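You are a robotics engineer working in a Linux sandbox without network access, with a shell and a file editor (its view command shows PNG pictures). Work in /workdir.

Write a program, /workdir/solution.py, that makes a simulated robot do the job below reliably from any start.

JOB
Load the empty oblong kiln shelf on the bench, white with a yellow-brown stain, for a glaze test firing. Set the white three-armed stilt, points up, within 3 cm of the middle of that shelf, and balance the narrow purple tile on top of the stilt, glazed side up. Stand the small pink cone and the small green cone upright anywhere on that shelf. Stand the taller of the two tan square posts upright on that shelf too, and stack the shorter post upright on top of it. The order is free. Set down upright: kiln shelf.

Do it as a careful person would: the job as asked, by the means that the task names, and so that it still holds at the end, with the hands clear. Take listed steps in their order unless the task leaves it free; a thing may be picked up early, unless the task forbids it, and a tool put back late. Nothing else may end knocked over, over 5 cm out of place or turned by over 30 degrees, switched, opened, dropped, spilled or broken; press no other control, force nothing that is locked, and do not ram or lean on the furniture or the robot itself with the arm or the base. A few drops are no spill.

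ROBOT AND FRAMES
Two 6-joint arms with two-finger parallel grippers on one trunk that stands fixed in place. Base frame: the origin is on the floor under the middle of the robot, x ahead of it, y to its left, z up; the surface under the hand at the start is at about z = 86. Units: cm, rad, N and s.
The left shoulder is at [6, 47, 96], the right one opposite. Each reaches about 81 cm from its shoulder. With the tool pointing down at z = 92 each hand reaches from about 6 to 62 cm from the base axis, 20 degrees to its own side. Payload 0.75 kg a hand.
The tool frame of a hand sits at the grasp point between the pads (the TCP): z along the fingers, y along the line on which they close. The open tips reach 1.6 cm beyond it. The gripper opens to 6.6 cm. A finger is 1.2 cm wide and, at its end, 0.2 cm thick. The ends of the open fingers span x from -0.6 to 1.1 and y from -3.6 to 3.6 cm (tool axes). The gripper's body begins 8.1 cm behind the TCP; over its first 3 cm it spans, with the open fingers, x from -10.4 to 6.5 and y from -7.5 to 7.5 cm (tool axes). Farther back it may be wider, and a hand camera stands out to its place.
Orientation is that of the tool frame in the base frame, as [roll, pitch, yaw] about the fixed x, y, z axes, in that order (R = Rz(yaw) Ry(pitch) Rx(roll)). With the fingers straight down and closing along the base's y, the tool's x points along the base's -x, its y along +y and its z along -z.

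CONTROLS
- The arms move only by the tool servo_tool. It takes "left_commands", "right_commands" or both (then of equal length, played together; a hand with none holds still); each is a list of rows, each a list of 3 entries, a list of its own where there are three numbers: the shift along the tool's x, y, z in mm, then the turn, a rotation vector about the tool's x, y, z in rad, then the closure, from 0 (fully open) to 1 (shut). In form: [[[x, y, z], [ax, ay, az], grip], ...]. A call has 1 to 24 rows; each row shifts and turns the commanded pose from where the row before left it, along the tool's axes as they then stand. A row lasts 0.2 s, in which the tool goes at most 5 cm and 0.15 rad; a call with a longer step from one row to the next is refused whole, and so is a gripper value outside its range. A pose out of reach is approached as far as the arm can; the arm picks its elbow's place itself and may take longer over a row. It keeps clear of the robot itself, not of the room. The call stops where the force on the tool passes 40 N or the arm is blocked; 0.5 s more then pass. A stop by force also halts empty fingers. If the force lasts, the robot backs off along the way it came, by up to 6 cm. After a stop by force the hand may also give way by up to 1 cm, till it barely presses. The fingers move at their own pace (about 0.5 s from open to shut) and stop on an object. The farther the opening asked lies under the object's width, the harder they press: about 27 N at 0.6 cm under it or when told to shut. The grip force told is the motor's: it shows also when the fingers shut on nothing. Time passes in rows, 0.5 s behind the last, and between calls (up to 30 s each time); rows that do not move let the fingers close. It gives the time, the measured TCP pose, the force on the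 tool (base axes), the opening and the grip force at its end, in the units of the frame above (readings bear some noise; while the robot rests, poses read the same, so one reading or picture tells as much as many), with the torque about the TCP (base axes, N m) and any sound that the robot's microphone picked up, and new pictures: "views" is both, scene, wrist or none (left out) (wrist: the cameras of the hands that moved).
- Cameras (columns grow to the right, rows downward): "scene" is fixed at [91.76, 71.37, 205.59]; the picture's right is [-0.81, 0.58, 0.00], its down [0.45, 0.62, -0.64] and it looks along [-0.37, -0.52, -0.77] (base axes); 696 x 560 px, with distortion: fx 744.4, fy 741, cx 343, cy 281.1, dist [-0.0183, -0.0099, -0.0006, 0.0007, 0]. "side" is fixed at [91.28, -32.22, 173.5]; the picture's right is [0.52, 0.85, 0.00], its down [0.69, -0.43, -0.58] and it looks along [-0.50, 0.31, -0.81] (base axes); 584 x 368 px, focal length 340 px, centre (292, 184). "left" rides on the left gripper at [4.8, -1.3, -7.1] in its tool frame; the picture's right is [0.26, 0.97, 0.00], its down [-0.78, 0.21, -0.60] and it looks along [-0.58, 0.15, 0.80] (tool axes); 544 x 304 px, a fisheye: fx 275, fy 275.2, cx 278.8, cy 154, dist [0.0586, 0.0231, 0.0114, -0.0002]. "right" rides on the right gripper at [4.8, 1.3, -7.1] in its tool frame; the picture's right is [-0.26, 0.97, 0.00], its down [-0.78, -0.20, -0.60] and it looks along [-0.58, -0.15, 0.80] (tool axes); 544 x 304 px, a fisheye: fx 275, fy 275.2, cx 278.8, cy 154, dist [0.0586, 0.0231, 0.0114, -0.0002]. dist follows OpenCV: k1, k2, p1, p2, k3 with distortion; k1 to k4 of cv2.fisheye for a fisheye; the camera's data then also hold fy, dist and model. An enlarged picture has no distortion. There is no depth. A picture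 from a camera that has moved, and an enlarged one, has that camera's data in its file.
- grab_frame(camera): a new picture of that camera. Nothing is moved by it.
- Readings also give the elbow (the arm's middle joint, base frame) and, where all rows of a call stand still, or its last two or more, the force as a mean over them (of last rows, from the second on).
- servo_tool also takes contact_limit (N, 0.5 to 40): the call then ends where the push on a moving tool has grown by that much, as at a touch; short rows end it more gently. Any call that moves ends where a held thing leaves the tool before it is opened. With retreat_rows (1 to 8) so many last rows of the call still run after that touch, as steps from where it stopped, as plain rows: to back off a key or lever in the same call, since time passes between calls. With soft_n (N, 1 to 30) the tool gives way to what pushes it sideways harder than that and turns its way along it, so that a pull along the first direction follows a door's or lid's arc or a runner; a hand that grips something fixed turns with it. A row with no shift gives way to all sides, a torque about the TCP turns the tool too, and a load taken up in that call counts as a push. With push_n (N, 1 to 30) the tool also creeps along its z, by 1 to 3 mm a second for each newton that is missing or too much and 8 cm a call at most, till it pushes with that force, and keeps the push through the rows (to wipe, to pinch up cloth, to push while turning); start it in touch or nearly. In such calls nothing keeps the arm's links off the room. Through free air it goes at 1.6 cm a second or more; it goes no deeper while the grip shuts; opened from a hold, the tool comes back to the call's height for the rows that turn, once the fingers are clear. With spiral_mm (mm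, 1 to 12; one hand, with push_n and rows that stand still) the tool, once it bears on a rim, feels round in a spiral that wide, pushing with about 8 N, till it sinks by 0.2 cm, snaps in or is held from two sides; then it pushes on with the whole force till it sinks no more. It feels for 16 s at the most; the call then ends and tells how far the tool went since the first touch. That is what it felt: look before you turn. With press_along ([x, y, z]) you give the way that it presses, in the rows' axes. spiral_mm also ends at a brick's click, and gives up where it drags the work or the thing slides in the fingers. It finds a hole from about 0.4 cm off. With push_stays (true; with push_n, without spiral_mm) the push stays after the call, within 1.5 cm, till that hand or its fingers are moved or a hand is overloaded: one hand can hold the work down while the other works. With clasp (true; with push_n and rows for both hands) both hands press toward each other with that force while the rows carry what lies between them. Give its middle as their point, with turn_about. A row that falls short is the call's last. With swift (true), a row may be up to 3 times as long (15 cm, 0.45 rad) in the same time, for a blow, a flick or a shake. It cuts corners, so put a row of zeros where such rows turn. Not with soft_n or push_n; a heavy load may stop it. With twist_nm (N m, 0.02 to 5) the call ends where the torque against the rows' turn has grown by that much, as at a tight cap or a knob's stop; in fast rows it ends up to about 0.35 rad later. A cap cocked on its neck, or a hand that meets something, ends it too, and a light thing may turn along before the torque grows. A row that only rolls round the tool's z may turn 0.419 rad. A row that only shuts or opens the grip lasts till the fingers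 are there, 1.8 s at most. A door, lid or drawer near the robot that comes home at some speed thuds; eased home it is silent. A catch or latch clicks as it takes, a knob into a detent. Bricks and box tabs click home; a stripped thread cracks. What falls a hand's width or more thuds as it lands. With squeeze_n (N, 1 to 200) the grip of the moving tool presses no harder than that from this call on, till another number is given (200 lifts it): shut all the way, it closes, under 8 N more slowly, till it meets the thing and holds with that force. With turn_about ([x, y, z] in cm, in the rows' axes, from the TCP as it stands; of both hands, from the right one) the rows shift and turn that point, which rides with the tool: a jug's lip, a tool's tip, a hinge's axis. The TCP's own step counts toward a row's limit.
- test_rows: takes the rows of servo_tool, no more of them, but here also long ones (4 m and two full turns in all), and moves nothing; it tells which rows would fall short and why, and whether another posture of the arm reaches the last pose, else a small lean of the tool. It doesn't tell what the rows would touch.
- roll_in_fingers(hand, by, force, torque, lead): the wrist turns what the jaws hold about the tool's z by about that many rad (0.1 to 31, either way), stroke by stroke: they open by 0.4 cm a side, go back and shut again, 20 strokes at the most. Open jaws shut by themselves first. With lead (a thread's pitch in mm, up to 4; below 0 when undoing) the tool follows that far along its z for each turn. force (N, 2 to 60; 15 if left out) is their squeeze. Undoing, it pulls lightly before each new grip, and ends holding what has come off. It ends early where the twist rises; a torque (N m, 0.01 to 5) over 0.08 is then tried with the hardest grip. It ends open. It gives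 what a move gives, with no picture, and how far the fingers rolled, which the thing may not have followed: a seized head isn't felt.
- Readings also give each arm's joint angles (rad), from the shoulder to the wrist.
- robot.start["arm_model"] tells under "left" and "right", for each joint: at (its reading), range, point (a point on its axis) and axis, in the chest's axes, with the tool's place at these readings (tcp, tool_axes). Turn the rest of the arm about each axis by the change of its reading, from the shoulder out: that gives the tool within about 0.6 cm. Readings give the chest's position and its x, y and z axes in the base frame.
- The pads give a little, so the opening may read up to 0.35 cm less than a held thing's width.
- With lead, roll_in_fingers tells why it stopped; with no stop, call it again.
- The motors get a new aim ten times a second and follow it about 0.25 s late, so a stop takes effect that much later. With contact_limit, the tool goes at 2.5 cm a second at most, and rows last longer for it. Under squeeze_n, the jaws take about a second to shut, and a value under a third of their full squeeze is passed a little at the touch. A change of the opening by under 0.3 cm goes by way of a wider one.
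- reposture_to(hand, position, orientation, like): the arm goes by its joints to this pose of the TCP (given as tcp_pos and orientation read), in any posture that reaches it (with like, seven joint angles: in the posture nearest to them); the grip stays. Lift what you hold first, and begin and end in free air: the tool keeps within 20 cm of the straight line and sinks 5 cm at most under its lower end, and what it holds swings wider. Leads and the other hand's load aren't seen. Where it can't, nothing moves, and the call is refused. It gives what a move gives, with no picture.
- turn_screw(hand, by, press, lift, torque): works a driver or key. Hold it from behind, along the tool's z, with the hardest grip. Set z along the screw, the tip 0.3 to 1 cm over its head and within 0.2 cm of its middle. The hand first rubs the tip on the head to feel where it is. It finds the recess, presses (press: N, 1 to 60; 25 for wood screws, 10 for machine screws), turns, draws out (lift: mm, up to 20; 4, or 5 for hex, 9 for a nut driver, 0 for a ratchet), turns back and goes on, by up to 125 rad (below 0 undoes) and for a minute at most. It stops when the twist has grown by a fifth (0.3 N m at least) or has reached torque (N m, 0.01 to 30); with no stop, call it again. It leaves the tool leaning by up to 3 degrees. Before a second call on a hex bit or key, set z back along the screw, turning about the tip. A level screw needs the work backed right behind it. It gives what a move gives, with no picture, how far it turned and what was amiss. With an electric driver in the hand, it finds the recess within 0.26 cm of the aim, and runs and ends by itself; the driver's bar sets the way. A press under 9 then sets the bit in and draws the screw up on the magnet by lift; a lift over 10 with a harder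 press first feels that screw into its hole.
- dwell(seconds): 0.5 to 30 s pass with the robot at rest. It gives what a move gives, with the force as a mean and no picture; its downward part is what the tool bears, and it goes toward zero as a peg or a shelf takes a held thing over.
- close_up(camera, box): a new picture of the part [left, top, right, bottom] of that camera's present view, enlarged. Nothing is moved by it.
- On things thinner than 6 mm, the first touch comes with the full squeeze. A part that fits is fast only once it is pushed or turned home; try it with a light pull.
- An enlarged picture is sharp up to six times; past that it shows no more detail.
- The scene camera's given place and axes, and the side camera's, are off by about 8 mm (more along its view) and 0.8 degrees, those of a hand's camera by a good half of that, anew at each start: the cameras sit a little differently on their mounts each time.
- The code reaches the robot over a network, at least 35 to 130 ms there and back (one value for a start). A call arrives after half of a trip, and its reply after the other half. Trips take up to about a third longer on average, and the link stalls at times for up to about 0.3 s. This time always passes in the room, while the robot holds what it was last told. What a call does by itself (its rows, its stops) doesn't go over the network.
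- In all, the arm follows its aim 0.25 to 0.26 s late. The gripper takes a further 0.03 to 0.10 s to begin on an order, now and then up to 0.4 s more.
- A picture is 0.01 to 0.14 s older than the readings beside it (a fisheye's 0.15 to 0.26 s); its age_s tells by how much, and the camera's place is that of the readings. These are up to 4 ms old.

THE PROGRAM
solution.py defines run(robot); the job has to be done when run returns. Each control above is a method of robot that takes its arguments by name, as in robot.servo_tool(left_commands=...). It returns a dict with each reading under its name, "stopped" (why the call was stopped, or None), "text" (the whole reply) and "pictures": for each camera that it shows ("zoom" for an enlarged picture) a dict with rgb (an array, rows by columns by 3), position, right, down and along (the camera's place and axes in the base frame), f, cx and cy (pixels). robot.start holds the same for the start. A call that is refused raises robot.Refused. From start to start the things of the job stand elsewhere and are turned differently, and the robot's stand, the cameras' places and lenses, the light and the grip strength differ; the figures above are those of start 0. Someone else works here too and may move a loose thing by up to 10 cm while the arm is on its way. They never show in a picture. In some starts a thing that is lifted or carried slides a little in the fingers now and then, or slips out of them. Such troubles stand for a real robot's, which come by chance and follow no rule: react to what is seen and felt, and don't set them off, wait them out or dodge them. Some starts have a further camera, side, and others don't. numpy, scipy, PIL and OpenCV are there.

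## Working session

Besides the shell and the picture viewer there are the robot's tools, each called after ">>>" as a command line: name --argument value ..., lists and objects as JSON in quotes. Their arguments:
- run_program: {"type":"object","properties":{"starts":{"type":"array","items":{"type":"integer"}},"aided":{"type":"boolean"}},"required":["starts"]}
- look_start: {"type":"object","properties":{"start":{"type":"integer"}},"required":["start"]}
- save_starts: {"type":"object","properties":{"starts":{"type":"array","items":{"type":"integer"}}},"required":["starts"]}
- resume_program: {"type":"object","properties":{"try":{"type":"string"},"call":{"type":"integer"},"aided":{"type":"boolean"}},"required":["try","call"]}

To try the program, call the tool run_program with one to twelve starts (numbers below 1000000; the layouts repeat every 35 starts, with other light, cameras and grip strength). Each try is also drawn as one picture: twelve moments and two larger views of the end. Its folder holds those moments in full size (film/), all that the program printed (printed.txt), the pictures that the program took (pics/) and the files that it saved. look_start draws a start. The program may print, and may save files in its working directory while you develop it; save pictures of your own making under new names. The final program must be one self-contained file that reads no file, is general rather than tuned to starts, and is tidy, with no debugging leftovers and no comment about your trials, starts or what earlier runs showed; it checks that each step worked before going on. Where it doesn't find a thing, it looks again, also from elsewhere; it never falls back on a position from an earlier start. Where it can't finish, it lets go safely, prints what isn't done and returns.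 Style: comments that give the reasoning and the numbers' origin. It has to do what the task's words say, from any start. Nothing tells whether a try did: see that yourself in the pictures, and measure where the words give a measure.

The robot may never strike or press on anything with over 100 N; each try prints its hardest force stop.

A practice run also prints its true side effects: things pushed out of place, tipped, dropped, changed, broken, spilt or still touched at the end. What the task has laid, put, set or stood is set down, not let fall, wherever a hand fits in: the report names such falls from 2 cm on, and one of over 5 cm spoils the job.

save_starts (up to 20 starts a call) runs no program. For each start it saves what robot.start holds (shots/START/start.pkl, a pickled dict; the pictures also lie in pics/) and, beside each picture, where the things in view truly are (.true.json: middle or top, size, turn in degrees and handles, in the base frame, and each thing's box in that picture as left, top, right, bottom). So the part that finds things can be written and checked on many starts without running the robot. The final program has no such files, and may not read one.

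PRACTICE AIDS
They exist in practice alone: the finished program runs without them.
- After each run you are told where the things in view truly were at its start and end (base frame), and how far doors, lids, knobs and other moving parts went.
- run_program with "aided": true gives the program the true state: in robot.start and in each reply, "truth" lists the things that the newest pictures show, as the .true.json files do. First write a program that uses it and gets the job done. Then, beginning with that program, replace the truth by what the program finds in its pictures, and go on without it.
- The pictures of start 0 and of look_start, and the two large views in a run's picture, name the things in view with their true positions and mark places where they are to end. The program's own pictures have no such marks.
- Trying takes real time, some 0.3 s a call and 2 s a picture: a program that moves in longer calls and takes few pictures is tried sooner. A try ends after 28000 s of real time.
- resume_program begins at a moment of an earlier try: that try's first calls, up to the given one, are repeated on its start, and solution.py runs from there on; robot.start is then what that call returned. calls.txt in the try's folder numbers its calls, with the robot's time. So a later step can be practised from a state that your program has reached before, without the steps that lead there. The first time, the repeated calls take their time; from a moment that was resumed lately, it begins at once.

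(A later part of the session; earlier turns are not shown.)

```bash
cd /workdir && cat dev/p0_base.py dev/p1_view.py dev/p2_shapes.py
```

```text
import functools
import itertools
from collections import namedtuple

import cv2
import numpy as np
from scipy.spatial import ConvexHull
from scipy.spatial.transform import Rotation

BENCH_Z = 86.0
UP = np.array([0.0, 0.0, 1.0])
DEG = np.pi / 180


# ---------------------------------------------------------------------------
# Poses are 4 x 4 matrices, lengths are in cm
# ---------------------------------------------------------------------------

def rot(vector):
    return cv2.Rodrigues(np.asarray(vector, float))[0]


def rotvec(matrix):
    return Rotation.from_matrix(matrix[:3, :3]).as_rotvec()


def pose(turn, place):
    result = np.eye(4)
    result[:3, :3], result[:3, 3] = turn, place
    return result


def flat_pose(x, y, z, yaw):
    return pose(rot([0, 0, yaw]), [x, y, z])


def inverse(frame):
    return pose(frame[:3, :3].T, -frame[:3, :3].T @ frame[:3, 3])


def apply(frame, points):
    return np.asarray(points, float) @ frame[:3, :3].T + frame[:3, 3]


def shifted(frame, shift):
    return pose(frame[:3, :3], frame[:3, 3] + shift)


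def nudged(frame, step):
    """The frame shifted by step[:3] and turned about its own origin by step[3:], in base axes."""
    return pose(rot(step[3:6]) @ frame[:3, :3], frame[:3, 3] + step[:3])


def difference(frame, origin):
    """The step for which nudged(origin, step) is the frame."""
    return np.r_[frame[:3, 3] - origin[:3, 3], rotvec(frame[:3, :3] @ origin[:3, :3].T)]


def yaw_of(frame):
    return np.arctan2(frame[1, 0], frame[0, 0])


def wrap(angle, period=2 * np.pi):
    return (angle + period / 2) % period - period / 2


def robust_fit(residuals, start, spread, scale, rounds=6):
    """Gauss-Newton with Cauchy weights and a prior of that spread round zero.

    Gives the parameters and their covariance; `scale` is the residuals' noise.
    """
    x, spread = np.array(start, float), np.asarray(spread, float)
    for _ in range(rounds):
        r = residuals(x)
        slopes = np.array([(residuals(x + 1e-4 * e) - r) / 1e-4 for e in np.eye(len(x))]).T
        weight = 1 / (1 + (r / (1.5 * scale)) ** 2) / scale ** 2
        normal = slopes.T @ (slopes * weight[:, None]) + np.diag(spread ** -2)
        x -= np.linalg.solve(normal, slopes.T @ (weight * r) + x / spread ** 2)
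    return x, np.linalg.inv(normal)


# ---------------------------------------------------------------------------
# Pictures
# ---------------------------------------------------------------------------

def sample(image, pixels):
    """Interpolated values at an (a, b, 2) array of pixels; zero outside the image."""
    pixels = np.clip(pixels, -10, 1e4).astype(np.float32)
    return cv2.remap(image, pixels[..., 0], pixels[..., 1], cv2.INTER_LINEAR)


def blur(image, sigma):
    return cv2.GaussianBlur(image, (0, 0), sigma)


def grow(mask, pixels):
    size = 2 * abs(int(pixels)) + 1
    work = cv2.dilate if pixels > 0 else cv2.erode
    return work(mask.astype(np.uint8), np.ones((size, size), np.uint8)) > 0


class View:
    """A picture with its lens and with the pose that we believe its camera had."""

    def __init__(self, picture):
        self.rgb = picture["rgb"].astype(np.float32)
        axes = np.array([picture["right"], picture["down"], picture["along"]], float).T
        self.frame = pose(Rotation.from_matrix(axes).as_matrix(), picture["position"])
        self.focal = np.array([picture["f"], picture.get("fy", picture["f"])], float)
        # The given centre counts from the first pixel's corner, arrays from its middle.
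        self.centre = np.array([picture["cx"], picture["cy"]], float) - 0.5
        self.lens, self.dist = picture.get("model"), picture.get("dist")
        self.size = np.array(self.rgb.shape[1::-1])
        self.smooth = blur(self.rgb, 0.8)
        self.usable = np.ones(self.rgb.shape[:2], bool)
        self.wood = None

    def project(self, points, frame=None):
        frame = self.frame if frame is None else frame
        local = (np.asarray(points, float) - frame[:3, 3]) @ frame[:3, :3]
        xy = local[..., :2] / np.maximum(local[..., 2:], 1e-2)
        if self.lens is not None:
            k = self.dist
            if self.lens == "fisheye":
                r = np.linalg.norm(xy, axis=-1, keepdims=True) + 1e-9
                t = np.arctan(r)
                xy = xy / r * t * (1 + k[0] * t ** 2 + k[1] * t ** 4 + k[2] * t ** 6 + k[3] * t ** 8)
            else:
                # Far outside the picture the polynomial would fold back into it.
                r2 = np.minimum((xy ** 2).sum(-1, keepdims=True), 1.5)
                x, y = xy[..., :1], xy[..., 1:]
                xy = xy * (1 + k[0] * r2 + k[1] * r2 ** 2 + k[4] * r2 ** 3) + np.concatenate(
                    [2 * k[2] * x * y + k[3] * (r2 + 2 * x * x),
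                     k[2] * (r2 + 2 * y * y) + 2 * k[3] * x * y], -1)
        return xy * self.focal + self.centre

    def rays(self, pixels):
        """Base-frame directions through pixels of a picture without distortion."""
        xy = (np.asarray(pixels, float) - self.centre) / self.focal
        return np.concatenate([xy, np.ones_like(xy[..., :1])], -1) @ self.frame[:3, :3].T

    def at_height(self, pixels, z):
        rays = self.rays(pixels)
        return self.frame[:3, 3] + rays * (z - self.frame[2, 3]) / np.minimum(rays[..., 2:], -1e-3)

    def shows(self, pixels, mask=None):
        """Which pixels lie in the picture and in the mask (by default, its usable part)."""
        x, y = pixels[..., 0] + 0.5, pixels[..., 1] + 0.5
        inside = (x >= 0) & (y >= 0) & (x < self.size[0]) & (y < self.size[1])
        mask = self.usable if mask is None else mask
        return inside & mask[(y * inside).astype(int), (x * inside).astype(int)]

    def pixels_per_cm(self, point):
        return self.focal[0] / max((point - self.frame[:3, 3]) @ self.frame[:3, 2], 1.0)


def stitch(whole, tiles):
    """One large picture from close-ups of a fixed camera.

    Each close-up has an exposure of its own, so its broad shading is taken from the whole picture.
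    """
    focal = np.mean([tile.focal[0] for tile in tiles])
    low = np.min([-tile.centre / tile.focal for tile in tiles], 0)
    high = np.max([(tile.size - 1 - tile.centre) / tile.focal for tile in tiles], 0)
    size = np.ceil((high - low) * focal).astype(int)
    total, weights = np.zeros((size[1], size[0], 3), np.float32), np.zeros(size[::-1], np.float32)
    for tile in tiles:
        grid = np.stack(np.meshgrid(np.arange(tile.size[0]), np.arange(tile.size[1])), -1)
        pixels = whole.project(whole.frame[:3, 3] + tile.rays(grid))
        coarse, seen = sample(whole.rgb, pixels), grow(whole.shows(pixels), -4)
        matched = np.empty_like(tile.rgb)
        levels = np.linspace(1, 99, 25)
        for c in range(3):
            have = np.r_[0, np.percentile(blur(tile.rgb[..., c], 1.5)[seen], levels), 256]
            want = np.r_[0, np.percentile(coarse[..., c][seen], levels), 256]
            curve = np.polyfit(have[:-1], want[:-1], 2)
            matched[..., c] = np.polyval(curve, np.minimum(tile.rgb[..., c], have[-2] + 30))
        zoom = focal / tile.focal
        warp = np.c_[np.diag(zoom), -low * focal - tile.centre * zoom]
        # Weights that fade toward a tile's border hide the seams.
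        weight = (np.minimum(grid, tile.size - 1 - grid).min(-1).clip(0, 20)).astype(np.float32)
        total += cv2.warpAffine(matched * weight[..., None], warp, tuple(size))
        weights += cv2.warpAffine(weight, warp, tuple(size))
    axes = whole.frame[:3, :3].T
    view = View(dict(rgb=(total / np.maximum(weights, 1e-3)[..., None]).clip(0, 255),
                     right=axes[0], down=axes[1], along=axes[2], position=whole.frame[:3, 3],
                     f=focal, cx=0.5 - low[0] * focal, cy=0.5 - low[1] * focal))
    view.usable = weights > 0.5
    return view


# ---------------------------------------------------------------------------
# The things' shapes, measured in close-ups. Origin: middle of the foot, z up.
# ---------------------------------------------------------------------------

def box(x0, x1, y0, y1, z0, z1):
    return np.array(list(itertools.product((x0, x1), (y0, y1), (z0, z1))), float)


def ring(radius, z, corners=8, x=0.0):
    angles = np.arange(corners) * 2 * np.pi / corners
    return np.c_[x + radius * np.cos(angles), radius * np.sin(angles), np.full(corners, z)]


class Shape:
    """Convex parts, and points along their edges and along marks on their faces.

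    `core` lists points at which the thing shows its colour, and `symmetry` tells how often it looks
    the same in one turn.
    """

    def __init__(self, parts, marks=(), core=(), spacing=0.25, symmetry=1, outline=True):
        self.parts = [np.array(part, float) for part in parts]
        self.core, self.symmetry = np.array(core, float), symmetry
        self.corners = np.vstack(self.parts)
        self.height = self.corners[:, 2].max()
        self.middle = np.array([0, 0, self.height / 2])
        self.radius = np.linalg.norm(self.corners - self.middle, axis=1).max()
        self.planes, edges = [], []
        for index, part in enumerate(self.parts):
            hull = ConvexHull(part)
            self.planes.append(np.unique(hull.equations.round(4), axis=0))
            for face, others in enumerate(hull.neighbors if outline else []):
                for k, other in enumerate(others):
                    normals = hull.equations[[face, other], :3]
                    if other > face and normals[0] @ normals[1] < 0.9999:
                        edges.append((*part[np.delete(hull.simplices[face], k)], *normals, index))
        for loop, normal in marks:
            edges += [(a, b, normal, normal, 0) for a, b in zip(loop, np.roll(loop, -1, 0))]
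        rows = []
        for a, b, first, second, index in edges:
            length = np.linalg.norm(b - a)
            count = int(round(length / spacing))
            rows += [np.r_[a + (b - a) * (i + 0.5) / count, (b - a) / length, first, second, index]
                     for i in range(count)]
        rows = np.array(rows)
        self.points, self.tangents, self.first, self.second = np.split(rows[:, :12], 4, 1)
        self.owner = rows[:, 12].astype(int)
        # Fewer points do for collision tests.
        points = np.vstack([self.corners, self.points])
        self.skin = points[np.unique(np.round(points / (3 * spacing)), axis=0, return_index=True)[1]]
        # A blunt edge shows only where it is part of the outline.
        creases = (self.first * self.second).sum(1)
        self.blunt = (creases > 0.65) & (creases < 0.99995)

    def hides(self, eye, points, owner=None):
        """Which points a part other than their own covers, all in the shape's frame."""
        hidden = np.zeros(len(points), bool)
        for index, planes in enumerate(self.planes):
            near = points @ planes[:, :3].T + planes[:, 3] - 0.01
            slope = (eye - points) @ planes[:, :3].T
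            cut = -near / np.where(np.abs(slope) < 1e-9, 1e-9, slope)
            enter = np.where(slope < 0, cut, 0).max(1).clip(0)
            leave = np.where(slope >= 0, cut, 1).min(1).clip(None, 1)
            hidden |= (enter < leave) & (True if owner is None else owner != index)
        return hidden

    def visible(self, eye):
        first = ((eye - self.points) * self.first).sum(1) > 0
        second = ((eye - self.points) * self.second).sum(1) > 0
        seen = np.where(self.blunt, first ^ second, first | second)
        if len(self.parts) > 1:
            seen[seen] = ~self.hides(eye, self.points[seen], self.owner[seen])
        return seen

    def distance(self, points):
        """How far points lie outside (beside corners, a little too low); below zero inside."""
        return np.min([(points @ planes[:, :3].T + planes[:, 3]).max(-1) for planes in self.planes], 0)


def post_shape(width, height, bore):
    # The flanks bulge: the corners stand in by 5.5 % of the half width.
    half, corner = width / 2, width / 2 * 0.945
    section = [(corner * x, corner * y) for x in (-1, 1) for y in (-1, 1)]
    section += [(half, 0), (-half, 0), (0, half), (0, -half)]
    return Shape([[(x, y, z) for x, y in section for z in (0, height)]],
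                 [(ring(bore, height, 16), UP), (ring(bore, 0, 16), -UP)],
                 np.vstack([ring(1.4, share * height, 4) for share in (0.2, 0.6, 1)]), 0.35, 4)


def three_times(points):
    return [np.array(points) @ rot([0, 0, k * 120 * DEG]).T for k in range(3)]


# The stilt's origin is its hub. Each arm carries a point 2.8 cm out.
ARM_TOP = 1.05
STILT_PARTS = (three_times(box(0, 3.36, -0.58, 0.58, 0, ARM_TOP))
               + three_times(np.vstack([ring(0.37, ARM_TOP, x=2.8), ring(0.08, 2.3, x=2.8)])))
# A cone is a three-sided spike on a plate.
CONE_SHAPE = Shape([box(-1.68, 1.68, -1.28, 1.28, 0, 0.65),
                    [(0.61, 0, 0.65), (-0.75, 0.8, 0.65), (-0.75, -0.8, 0.65),
                     (0.7, 0, 6.15), (0.41, 0.18, 6.15), (0.41, -0.18, 6.15)]],
                   core=np.vstack([box(-1.15, 1.15, -0.8, 0.8, 0.65, 0.65)[::2],
                                   [(-0.2, 0, 1.5), (-0.05, 0, 2.5), (0.1, 0, 3.5)]]))
SHAPES = {
    "stilt": Shape(STILT_PARTS, core=np.vstack(three_times([(x, 0, ARM_TOP) for x in (0.5, 1.1, 1.7)])),
                   symmetry=3),
    "tile": Shape([box(-7.58, 7.58, -0.92, 0.92, 0, 0.94)],
                  core=[(x, 0, 0.94) for x in np.linspace(-7, 7, 9)], spacing=0.3, symmetry=2),
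    "tall post": post_shape(4.22, 10.15, 1.01),
    "short post": post_shape(3.84, 5.03, 0.91),
    "pink cone": CONE_SHAPE,
    "green cone": CONE_SHAPE,
}
THINGS = list(SHAPES)

# The shelf is 50 x 25 x 2.2. Its white coat ends short of the tan rim, and that border is the
# sharpest line on it.
SHELF_HALF, SHELF_HEIGHT = np.array([25.0, 12.5]), 2.2
COAT_HALF = np.array([24.17, 12.08])
SHELF_Z = BENCH_Z + SHELF_HEIGHT
SHAPES["shelf"] = Shape(
    [box(-SHELF_HALF[0], SHELF_HALF[0], -SHELF_HALF[1], SHELF_HALF[1], 0, SHELF_HEIGHT)],
    [(np.array([[*(COAT_HALF * signs), SHELF_HEIGHT] for signs in ((1, 1), (-1, 1), (-1, -1), (1, -1))]), UP)],
    spacing=0.6, symmetry=2, outline=False)


def silhouette(view, shape, frame, mask=None):
    """The pixels that the shape covers in that pose, drawn into the mask if one is given."""
    mask = np.zeros(view.usable.shape, np.uint8) if mask is None else mask
    for part in shape.parts:
        points = apply(frame, part)
        depth = (points - view.frame[:3, 3]) @ view.frame[:3, 2]
        if (depth < 1).all():
            continue
        # Corners behind the camera give way to the points where their edges leave its view.
        front, back = points[depth >= 1], points[depth < 1]
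        share = (depth[depth >= 1, None] - 1) / (depth[depth >= 1, None] - depth[None, depth < 1])
        cuts = front[:, None] + share[..., None] * (back[None] - front[:, None])
        pixels = view.project(np.vstack([front, cuts.reshape(-1, 3)])).clip(-3e4, 3e4)
        cv2.fillConvexPoly(mask, cv2.convexHull((pixels * 8).astype(np.int32)), 1, shift=3)
    return mask


def edge_matches(view, shape, frame, reach, others=(), whiteness=False):
    """Looks across the shape's visible edges, `reach` pixels each way, for the sharpest step.

    Gives the edge points (shape's frame), their normals and matches in the picture, and the steps'
    heights. With `whiteness`, only a fall from white on the way outward counts.
    """
    eye = view.frame[:3, 3]
    seen = shape.visible(apply(inverse(frame), eye))
    local, tangents = shape.points[seen], shape.tangents[seen]
    points = apply(frame, local)
    pixels = view.project(points)
    along = view.project(points + 0.05 * tangents @ frame[:3, :3].T) - pixels
    along /= np.linalg.norm(along, axis=1, keepdims=True) + 1e-9
    normals = along[:, ::-1] * [-1, 1]
    keep = (points - eye) @ view.frame[:3, 2] > 2
    for side in (-1, 0, 1):
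        keep &= view.shows(pixels + side * (reach + 2) * normals)
    for other_shape, other_frame in others:
        back = inverse(other_frame)
        keep &= ~other_shape.hides(apply(back, eye), apply(back, points))
    local, pixels, along, normals = local[keep], pixels[keep], along[keep], normals[keep]
    if not len(local):
        return local, normals, pixels, np.zeros(0)
    steps = np.arange(-int(reach) - 2, int(reach) + 3)
    line = pixels[:, None] + steps[None, :, None] * normals[:, None]
    profile = sum(sample(view.rgb, line + t * along[:, None]) for t in (-1.5, 0, 1.5)) / 3
    if whiteness:
        # The rim has about half the coat's blue; what is darker still must not count again.
        blue = (profile[..., 2] / (profile[..., 2].max(1, keepdims=True) + 10)).clip(0.5)
        strength = (blue[:, :-2] - blue[:, 2:]).clip(0)
    else:
        # A change of hue marks an outline more surely than one of brightness, as shadows have too.
        change = np.log((profile[:, 2:] + 25) / (profile[:, :-2] + 25))
        mean = change.mean(-1, keepdims=True)
        strength = np.sqrt(mean[..., 0] ** 2 + 3 * ((change - mean) ** 2).sum(-1))
    nearness = np.exp(-0.5 * (steps[2:-2] / (0.8 * reach)) ** 2)
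    peaks = (strength[:, 1:-1] >= strength[:, 2:]) & (strength[:, 1:-1] >= strength[:, :-2])
    best = (np.sqrt(strength[:, 1:-1]) * peaks * nearness).argmax(1) + 1
    rows = np.arange(len(best))
    before, peak, after = (strength[rows, best + k] for k in (-1, 0, 1))
    offset = steps[best + 1] + (0.5 * (after - before) / (2 * peak - before - after + 1e-6)).clip(-0.5, 0.5)
    return local, normals, pixels + offset[:, None] * normals, peak * peaks[rows, best - 1]


def edge_misses(view, matches, frame, camera=None):
    """How far, in pixels, the edges in that pose lie from their matches."""
    local, normals, matched, _ = matches
    return ((view.project(apply(frame, local), camera) - matched) * normals).sum(1)


def strong(matches, least=0.05):
    keep = matches[3] > least
    return tuple(part[keep] for part in matches)
```

```bash
cd /workdir && cat dev/p3_shelf.py dev/p4_map.py dev/p5_find.py dev/p6_chain.py
```

```text
# ---------------------------------------------------------------------------
# Finding the shelf
# ---------------------------------------------------------------------------

def plane_grid(x0, x1, y0, y1, z, step):
    """Points of a level plane; rows run along y and columns along x."""
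    x, y = np.meshgrid(np.arange(x0, x1, step), np.arange(y0, y1, step))
    return np.stack([x, y, np.full_like(x, z)], -1)


def tones(rgb):
    """Brightness, redness and yellowness as log ratios, which light and exposure only shift."""
    red, green, blue = np.moveaxis(np.log(rgb + 8), -1, 0)
    return np.stack([(red + green + blue) / 3, red - green, green - blue], -1)


def wood_tone(view):
    """The bench's tone in this picture: the median over the strip in front of the shelves."""
    pixels = view.project(plane_grid(26, 50, -60, 60, BENCH_Z, 0.7))
    values = tones(sample(view.rgb, pixels)[view.shows(pixels)])
    return np.median(values[values[:, 0] > np.percentile(values[:, 0], 75) - 0.7], 0)


def find_shelf(view):
    """The pose of the oblong white patch that is as large as the shelf's coat, or None."""
    step = 0.5
    grid = plane_grid(25, 105, -75, 75, SHELF_Z, step)
    pixels = view.project(grid)
    tone = tones(sample(view.rgb, pixels)) - wood_tone(view)
    # Against the wood, the coat is brighter by about 0.37, less red by 0.13, less yellow by 0.16.
    known = view.shows(pixels) & (tone[..., 0] > -0.8)
    white = known & (tone[..., 0] > 0.08) & (tone[..., 1] < -0.05) & (tone[..., 2] < -0.06)
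    votes = np.where(white, 1, np.where(known, -0.5, 0)).astype(np.float32)
    span = np.arange(-29, 29.1, step)
    offsets = np.stack(np.meshgrid(span, span), -1)
    best = (-np.inf,)
    for yaw in np.arange(0, 180, 3) * DEG:
        outside = (np.abs(offsets @ rot([0, 0, yaw])[:2, :2]) - COAT_HALF).max(-1)
        # White inside and none in a band round it, which rules out the larger cream shelf.
        stencil = np.where(outside < 0, 1, np.where(outside < 2.5, -1.5, 0)).astype(np.float32)
        score = cv2.filter2D(votes, -1, stencil, borderType=cv2.BORDER_CONSTANT)
        at = np.unravel_index(score.argmax(), score.shape)
        best = max(best, (score[at] / (stencil > 0).sum(), *grid[at][:2], yaw))
    return flat_pose(best[1], best[2], BENCH_Z, best[3]) if best[0] > 0.45 else None


def fit_shelf(view, frame, others=(), level=False):
    """Fits the coat's border. Gives the shelf's pose and the share of the border that fits.

    With `level`, the camera's height and tilt are set too: the oblong's known size fixes them far
    better than the 0.8 cm and 0.8 degrees to which they are given.
    """
    shape, given, scale = SHAPES["shelf"], view.frame, view.pixels_per_cm(frame[:3, 3])
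    spread = [5, 5, 0.2] + ([1.2, 0.02, 0.02] if level else [1e-5] * 3)

    def poses(x):
        # The camera turns about the shelf, so that levelling leaves the shelf where it is.
        pivot = pose(np.eye(3), frame[:3, 3])
        return (nudged(frame, np.array([x[0], x[1], 0, 0, 0, x[2]])),
                nudged(pivot, np.array([0, 0, x[3], x[4], x[5], 0])) @ inverse(pivot) @ given)

    x = np.zeros(6)
    for reach in (2.0, 1.0, 0.4, 0.25):
        matches = edge_matches(view, shape, poses(x)[0], max(reach * scale, 3), others, whiteness=True)
        found = strong(matches, 0.04)
        if len(found[0]) < 20:
            view.frame = given
            return frame, 0.0
        x, _ = robust_fit(lambda p: edge_misses(view, found, *poses(p)), x, spread,
                          max(0.15 * reach * scale, 0.4))
        view.frame = poses(x)[1]
    close = np.abs(edge_misses(view, found, poses(x)[0])) < max(0.15 * scale, 1.0)
    return poses(x)[0], close.sum() / len(matches[0])


# ---------------------------------------------------------------------------
# Where a hand's camera truly is: its picture is matched with a map of the bench's scratches and
# the shelf's stains, drawn from the scene camera
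# ---------------------------------------------------------------------------

MAP_STEP = 0.1      # cm a cell: about the width of a scratch


def relief(view, points, usable):
    """The fine markings at the points of a plane, evened in contrast, and where they are known."""
    pixels = view.project(points)
    known = view.shows(pixels, usable) & ((points - view.frame[:3, 3]) @ view.frame[:3, 2] > 2)
    # Scratches and stains stand out most in blue.
    level = np.log(0.3 * view.rgb[..., 1] + 0.7 * view.rgb[..., 2] + 15)
    cell = np.linalg.norm(np.gradient(pixels, axis=0), axis=-1)
    values = np.where(cell > 1.7, sample(blur(level, 1.0), pixels), sample(level, pixels))
    weight = known.astype(np.float32)

    def mean(image, sigma):
        return blur(image * weight, sigma) / (blur(weight, sigma) + 1e-4)

    fine = mean(values, 0.8) - mean(values, 4.0)
    return fine / np.sqrt(mean(fine ** 2, 8.0) + 0.006 ** 2) * weight, known


class PlaneMap:
    """The markings of one level surface, in that surface's own frame."""

    def __init__(self, view, frame, extent, z, usable):
        self.points = plane_grid(*extent, z, MAP_STEP).astype(np.float32)
        self.marks, self.known = relief(view, apply(frame, self.points), usable)

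    def matches(self, view, frame, usable, reach, half=16):
        """Patches that the view and the map share, sought within `reach` cm.

        Gives their places in the base frame, their pixels, and for each two weighted directions in
        the plane: a patch with one straight scratch tells nothing along it.
        """
        eye = apply(inverse(frame), view.frame[:3, 3])
        height = eye[2] - self.points[0, 0, 2]
        # Beyond three and a half times the camera's height the plane is seen too flat.
        limit = min(3.5 * height, 42)
        rough = self.points[::10, ::10]
        near = view.shows(view.project(apply(frame, rough)), usable) & self.known[::10, ::10]
        near &= np.linalg.norm(rough - eye, axis=-1) < limit
        if near.sum() < 8:
            return []
        rows, columns = np.nonzero(near)
        top, left = max(10 * rows.min() - 10, 0), max(10 * columns.min() - 10, 0)
        points = self.points[top:10 * rows.max() + 10, left:10 * columns.max() + 10]
        marks, known = relief(view, apply(frame, points), usable)
        known &= np.linalg.norm(points - eye, axis=-1) < limit
        share = cv2.blur(known.astype(np.float32), (2 * half + 1,) * 2, borderType=cv2.BORDER_CONSTANT)
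        margin = int(reach / MAP_STEP) + 1
        padded = np.pad(self.marks, margin)
        stride = int(np.clip(np.sqrt(known.sum() / 220), 0.6 * half, 2 * half))
        found = []
        for row in range(half, marks.shape[0] - half, stride):
            for column in range(half, marks.shape[1] - half, stride):
                if share[row, column] < 0.8:
                    continue
                patch = marks[row - half:row + half + 1, column - half:column + half + 1]
                r, c, size = top + row - half, left + column - half, 2 * (half + margin) + 1
                window = padded[r:r + size, c:c + size]
                if patch.std() < 0.5 or window.std() < 0.3:
                    continue
                score = cv2.matchTemplate(window, patch, cv2.TM_CCOEFF_NORMED)
                _, peak, _, (x, y) = cv2.minMaxLoc(score)
                if peak < 0.45 or not (0 < x < 2 * margin and 0 < y < 2 * margin):
                    continue
                s = score[y - 1:y + 2, x - 1:x + 2]
                cross = (s[0, 2] + s[2, 0] - s[0, 0] - s[2, 2]) / 4
                bend = np.array([[2 * peak - s[1, 0] - s[1, 2], cross], [cross, 2 * peak - s[0, 1] - s[2, 1]]])
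                fine = np.linalg.solve(bend + 0.01 * np.eye(2), [s[1, 2] - s[1, 0], s[2, 1] - s[0, 1]]) / 2
                sharpness, axes = np.linalg.eigh(bend)
                place = points[row, column] + np.r_[np.array([x, y]) - margin + fine.clip(-1, 1), 0] * MAP_STEP
                found.append((apply(frame, place), view.project(apply(frame, points[row, column])),
                              np.sqrt((sharpness / 0.15).clip(0.02, 1))[:, None] * axes.T @ frame[:2, :2].T))
        return found


def bare_wood(view):
    """Pixels whose surroundings have the wood's tone; other things' tops lie off its plane."""
    small = cv2.resize(view.rgb, None, fx=0.25, fy=0.25, interpolation=cv2.INTER_AREA)
    tone = tones(cv2.medianBlur(small, 5)) - wood_tone(view)
    tint = tone[..., 1] - 0.6 * tone[..., 2]
    wood = (tone[..., 0] > -0.7) & (tone[..., 0] < 0.3) & (tint > -0.06) & (tint < 0.12)
    return cv2.resize(grow(wood, -1).astype(np.uint8), tuple(view.size), interpolation=cv2.INTER_NEAREST) > 0


def patch_misses(view, found, camera):
    """How far, in cm on their plane, the patches' pixels point beside their places."""
    places, pixels, weights = found
    rays = np.c_[(pixels - view.centre) / view.focal, np.ones(len(pixels))] @ camera[:3, :3].T
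    hits = camera[:3, 3] + rays * (places[:, 2:] - camera[2, 3]) / np.minimum(rays[:, 2:], -0.02)
    return np.einsum("nij,nj->ni", weights, (hits - places)[:, :2])


def consensus(view, found, spread):
    """The camera step that most patches agree on, by trying the steps that random triples ask for."""
    base = patch_misses(view, found, view.frame)
    slopes = np.stack([(patch_misses(view, found, nudged(view.frame, 1e-3 * e)) - base) / 1e-3
                       for e in np.eye(6)], -1)
    picks = np.random.default_rng(0).integers(len(base), size=(600, 3))
    a, b = slopes[picks].reshape(-1, 6, 6) / 0.1, base[picks].reshape(-1, 6, 1) / 0.1
    steps = -np.linalg.solve(a.transpose(0, 2, 1) @ a + np.diag(spread ** -2.0), a.transpose(0, 2, 1) @ b)[..., 0]
    misses = np.linalg.norm(base + np.einsum("nij,kj->kni", slopes, steps), axis=-1)
    best = (np.exp(-(misses / 0.25) ** 2).sum(1) - 0.3 * ((steps / spread) ** 2).sum(1)).argmax()
    return steps[best], misses[best] < 0.35


def locate_camera(view, surfaces, shelf, others, spread):
    """Moves the view's frame to where the maps and the shelf's border put it.

    `surfaces` lists (map, frame, usable pixels). Gives the covariance of the result, or None with
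    the frame unchanged if too few patches agree.
    """
    given, spread = view.frame, np.asarray(spread, float)
    height = max(given[2, 3] - BENCH_Z, 8)
    first = min(2 * (spread[0] + 1.5 * height * spread[3]), 5.0)
    for reach in ([first] if first > 1 else []) + [1.0, 0.4]:
        found = [match for plane, frame, usable in surfaces
                 for match in plane.matches(view, frame, usable(view), reach)]
        if len(found) < 6:
            view.frame = given
            return None
        found = tuple(np.array(part) for part in zip(*found))
        if reach > 0.5:
            step, agree = consensus(view, found, spread if reach > 1 else spread / 2)
            view.frame = nudged(view.frame, step)
            found = tuple(part[agree] for part in found)
        border = strong(edge_matches(view, SHAPES["shelf"], shelf, {1.0: 10, 0.4: 4}.get(reach, 0), others,
                                     whiteness=True), 0.12) if reach <= 1 else None

        def residuals(x):
            camera = nudged(given, x)
            misses = patch_misses(view, found, camera).ravel() / 0.04
            return misses if border is None else np.r_[misses, edge_misses(view, border, shelf, camera) / 0.8]

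        x, covariance = robust_fit(residuals, difference(view.frame, given), spread, 1.0 if reach < 0.5 else 2.5)
        view.frame = nudged(given, x)
    close = np.linalg.norm(patch_misses(view, found, view.frame), axis=1) < 0.1
    if close.sum() < 8 or close.mean() < 0.5:
        view.frame = given
        return None
    return covariance


# ---------------------------------------------------------------------------
# Finding the small things: by colour first, then by their outlines
# ---------------------------------------------------------------------------

def ramp(values, low, high):
    return np.clip((values - low) / (high - low), 0, 1)


def likeness(view, name, points):
    """From 0 to 1, how well the picture has that thing's colour at the points; NaN where unseen.

    In redness and yellowness against the wood, white is (-0.12, -0.16), purple (0.05, -0.55), pink
    (0, -0.12) to (0.3, 0) in shade, green (-0.22, 0) and tan (-0.05, 0.2) to (0.2, 0.55) in shade.
    """
    pixels = view.project(points)
    flat = np.resize(pixels, (pixels.size // 2000 + 1, 1000, 2))
    rgb = sample(view.smooth, flat).reshape(-1, 3)[:pixels.size // 2].reshape(points.shape)
    _, red, yellow = np.moveaxis(tones(rgb) - view.wood, -1, 0)
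    if name == "stilt":
        like = ramp(-red - yellow, 0.05, 0.16) * ramp(-np.abs(red - yellow), -0.18, -0.1)
    elif name == "tile":
        like = ramp(-yellow, 0.2, 0.33)
    elif name == "pink cone":
        like = ramp(red - yellow, 0.04, 0.1) * ramp(yellow, -0.35, -0.25) * ramp(red, -0.1, -0.05)
    elif name == "green cone":
        like = ramp(0.7 * yellow - red, 0.06, 0.13) * ramp(-red, 0.03, 0.1)
    else:
        like = ramp(yellow - red, 0.09, 0.18) * ramp(yellow, 0.06, 0.12)
    ahead = (points - view.frame[:3, 3]) @ view.frame[:3, 2] > 2
    return np.where(view.shows(pixels) & ahead, like, np.nan)


def edge_field(view, points, radius):
    """Round the points, the strength of edges in eight directions, at 5 pixels a cm and spread by one."""
    scale, pixels = view.pixels_per_cm(points.mean(0)), view.project(points)
    zoom = min(5 / scale, 1.0)
    low = np.clip(pixels.min(0) - 1.4 * radius * scale, 0, view.size - 24).astype(int)
    high = np.clip(pixels.max(0) + 1.4 * radius * scale, low + 24, view.size).astype(int)
    crop = view.rgb[low[1]:high[1], low[0]:high[0]]
    small = cv2.resize(crop, tuple(np.ceil((high - low) * zoom).astype(int) + 1), interpolation=cv2.INTER_AREA)
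    level = np.log(blur(small, 0.6) + 25)
    mean = level.mean(-1, keepdims=True)
    down, right = np.gradient(np.concatenate([mean, 1.7 * (level - mean)], -1), axis=(0, 1))
    xx, xy, yy = (right * right).sum(-1), (right * down).sum(-1), (down * down).sum(-1)
    field = []
    for angle in np.arange(8, dtype=np.float32) * np.pi / 8:
        across = xx * np.cos(angle) ** 2 + xy * np.sin(2 * angle) + yy * np.sin(angle) ** 2
        strength = (np.sqrt(across.clip(0)) - 1.5 * np.sqrt((xx + yy - across).clip(0))).clip(0)
        field.append(cv2.dilate(strength / (strength + 0.03), np.ones((3, 3))))
    return np.array(field), low, np.array(small.shape[1::-1]) / (high - low)


def guesses(view, name, rest, places, count):
    """The likeliest poses of a thing that lies as `rest` has it at one of the places."""
    shape = SHAPES[name]
    core = apply(rest, shape.core)
    axis = np.outer(np.percentile(core[:, 2], [10, 50, 90]), UP)
    places = places[np.nan_to_num(likeness(view, name, places[:, None] + axis)).max(1) > 0.5]
    if not len(places):
        return []
    # Seen from afar, the same edges show over a wide block of places.
    size = 0.2 * np.linalg.norm(places - view.frame[:3, 3], axis=1).min()
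    blocks = np.unique(np.c_[places[:, :2] // size, places[:, 2]], axis=0, return_inverse=True)[1].ravel()
    period = 2 * np.pi / (shape.symmetry if rest[2, 2] > 0.9 else 1)
    yaws = np.linspace(0, period, int(period * max(np.linalg.norm(core[:, :2], axis=1).max(), 1.8) / 0.5), False)
    found = []
    for block in range(blocks.max() + 1):
        spots = places[blocks == block]
        middle = spots.mean(0)
        field, low, zoom = edge_field(view, spots + apply(rest, shape.middle), shape.radius)
        for yaw in yaws:
            frame = flat_pose(*middle, yaw) @ rest
            seen = np.nonzero(shape.visible(apply(inverse(frame), view.frame[:3, 3])))[0]
            seen = seen[::len(seen) // 45 + 1]
            points = apply(frame, shape.points[seen])
            along = view.project(points + 0.05 * shape.tangents[seen] @ frame[:3, :3].T) - view.project(points)
            bins = np.round(np.arctan2(along[:, 0], -along[:, 1]) * 8 / np.pi).astype(int) % 8
            pixels = view.project(points + (spots - middle)[:, None])
            cells = ((pixels - low + 0.5) * zoom).astype(int).clip(0, np.array(field.shape[:0:-1]) - 1)
            edges = np.where(view.shows(pixels), field[bins, cells[..., 1], cells[..., 0]], 0.3).mean(1)
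            colour = likeness(view, name, apply(frame, shape.core) + (spots - middle)[:, None])
            score = edges * (0.3 + np.nan_to_num(colour, nan=0.3).mean(1))
            found += [(score[i], yaw, *spots[i]) for i in np.argsort(-score)[:3]]
    best = []
    for _, yaw, *place in sorted(found, reverse=True):
        frame = flat_pose(*place, yaw) @ rest
        if all(np.linalg.norm(frame[:3, 3] - other[:3, 3]) > 1.5
               or abs(wrap(yaw - yaw_of(other @ inverse(rest)), period)) > 0.5 for other in best):
            best.append(frame)
            if len(best) == count:
                break
    return best


ON_A_SURFACE = [1.0, 1.0, 1e-4, 1e-5, 1e-5, 0.3]    # free to slide and to turn about the vertical


def fit_thing(view, name, frame, others=(), freedom=ON_A_SURFACE, axes=None, reaches=(0.6, 0.3, 0.15)):
    """Fits the thing's edges. Gives its pose, how well that fits (0 to 1) and the share in view.

    `freedom` is how far it may shift along and turn about the axes (by default, the base's).
    """
    shape = SHAPES[name]
    axes = pose(np.eye(3), frame[:3, 3]) if axes is None else axes
    local = inverse(axes) @ frame
    scale = view.pixels_per_cm(apply(frame, shape.middle))

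    def placed(x):
        return axes @ nudged(np.eye(4), x) @ local

    x = np.zeros(6)
    for reach in reaches:
        found = strong(edge_matches(view, shape, placed(x), max(reach * scale, 2), others), 0.035)
        if len(found[0]) < 10:
            break
        weight = np.sqrt(np.minimum(found[3] / 0.15, 1))
        x, _ = robust_fit(lambda p: weight * edge_misses(view, found, placed(p)), x, freedom,
                          max(0.2 * reach * scale, 0.5), 4)
    frame = placed(x)
    matches = edge_matches(view, shape, frame, max(0.2 * scale, 3), others)
    share = len(matches[0]) / max(shape.visible(apply(inverse(frame), view.frame[:3, 3])).sum(), 1)
    colour = likeness(view, name, apply(frame, shape.core))
    if len(matches[0]) < 10 or np.isnan(colour).all():
        return frame, 0.0, 0.0
    near = ramp(-np.abs(edge_misses(view, matches, frame)) / max(0.07 * scale, 0.8), -2, -1)
    support = (near * ramp(matches[3], 0.02, 0.08)).mean()
    return frame, support * ramp(np.nanmean(colour), 0.1, 0.5), share
# ---------------------------------------------------------------------------
# An arm's geometry. Joint order: waist, shoulder, elbow, forearm roll, wrist pitch, tool roll.
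# ---------------------------------------------------------------------------

JOINTS = [0, 1, 3, 4, 5, 6]     # the readings list a seventh joint, which is fixed
TOOL_IN_LINK = np.array([[0.0, 0, 1], [0, 1, 0], [-1, 0, 0]])


def turns(axis, angles):
    """Rotation matrices about one coordinate axis for an array of angles."""
    angles = np.asarray(angles, float)
    i, j = (axis + 1) % 3, (axis + 2) % 3
    result = np.zeros(angles.shape + (3, 3))
    result[..., axis, axis] = 1
    result[..., i, i] = result[..., j, j] = np.cos(angles)
    result[..., j, i], result[..., i, j] = np.sin(angles), -np.sin(angles)
    return result


def tool_turn(heading, lean):
    """Fingers down, tipped by `lean` toward the heading; the camera is on the side behind."""
    return turns(2, heading) @ turns(1, np.pi / 2 - np.asarray(lean)) @ TOOL_IN_LINK


def poses(turn, place):
    """Like pose, for arrays."""
    result = np.zeros(np.broadcast_shapes(turn.shape[:-2], np.shape(place)[:-1]) + (4, 4))
    result[..., :3, :3], result[..., :3, 3], result[..., 3, 3] = turn, place, 1
    return result


class Chain:
    """Closed-form kinematics of the arm as its motors see it; works on arrays of postures."""

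    def __init__(self, model, chest):
        at, points = np.array(model["at"])[JOINTS], np.array(model["point"])[JOINTS]
        self.limits = np.array(model["range"])[JOINTS]
        self.mirror = np.sign(model["axis"][0][2])
        self.shoulder = points[1] + [0, 0, chest[2]]
        links = np.array([points[2] - points[1], points[4] - points[2], model["tcp"] - points[4]])
        self.lengths = np.linalg.norm(links, axis=1)
        flat = links @ turns(2, self.mirror * at[0])
        self.zero = np.arctan2(-flat[:2, 2], flat[:2, 0]) - [at[1], at[1] + at[2]]

    def forward(self, q):
        """The tool's pose, the elbow and the wrist."""
        q = np.moveaxis(np.asarray(q, float), -1, 0)
        waist = turns(2, self.mirror * q[0])
        upper, fore = waist @ turns(1, self.zero[0] + q[1]), waist @ turns(1, self.zero[1] + q[1] + q[2])
        hand = fore @ turns(0, self.mirror * q[3]) @ turns(1, q[4]) @ turns(0, self.mirror * q[5])
        elbow = self.shoulder + self.lengths[0] * upper[..., 0]
        wrist = elbow + self.lengths[1] * fore[..., 0]
        return poses(hand @ TOOL_IN_LINK, wrist + self.lengths[2] * hand[..., 0]), elbow, wrist

    def backward(self, tool):
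        """The posture with the elbow up and the wrist bent down; out of reach, the arm is straight."""
        hand = tool[..., :3, :3] @ TOOL_IN_LINK.T
        x, y, z = np.moveaxis(tool[..., :3, 3] - self.lengths[2] * hand[..., 0] - self.shoulder, -1, 0)
        a, b = self.lengths[:2]
        azimuth = np.arctan2(y, x)
        bend = np.arccos(np.clip((x * x + y * y + z * z - a * a - b * b) / (2 * a * b), -1, 1))
        upper = np.arctan2(-z, np.hypot(x, y)) - np.arctan2(b * np.sin(bend), a + b * np.cos(bend))
        m = np.swapaxes(turns(2, azimuth) @ turns(1, upper + bend), -1, -2) @ hand
        return np.stack([self.mirror * azimuth, upper - self.zero[0], bend + self.zero[0] - self.zero[1],
                         self.mirror * np.arctan2(m[..., 1, 0], -m[..., 2, 0]),
                         np.arccos(m[..., 0, 0].clip(-1, 1)),
                         self.mirror * np.arctan2(m[..., 0, 1], m[..., 0, 2])], -1)
```

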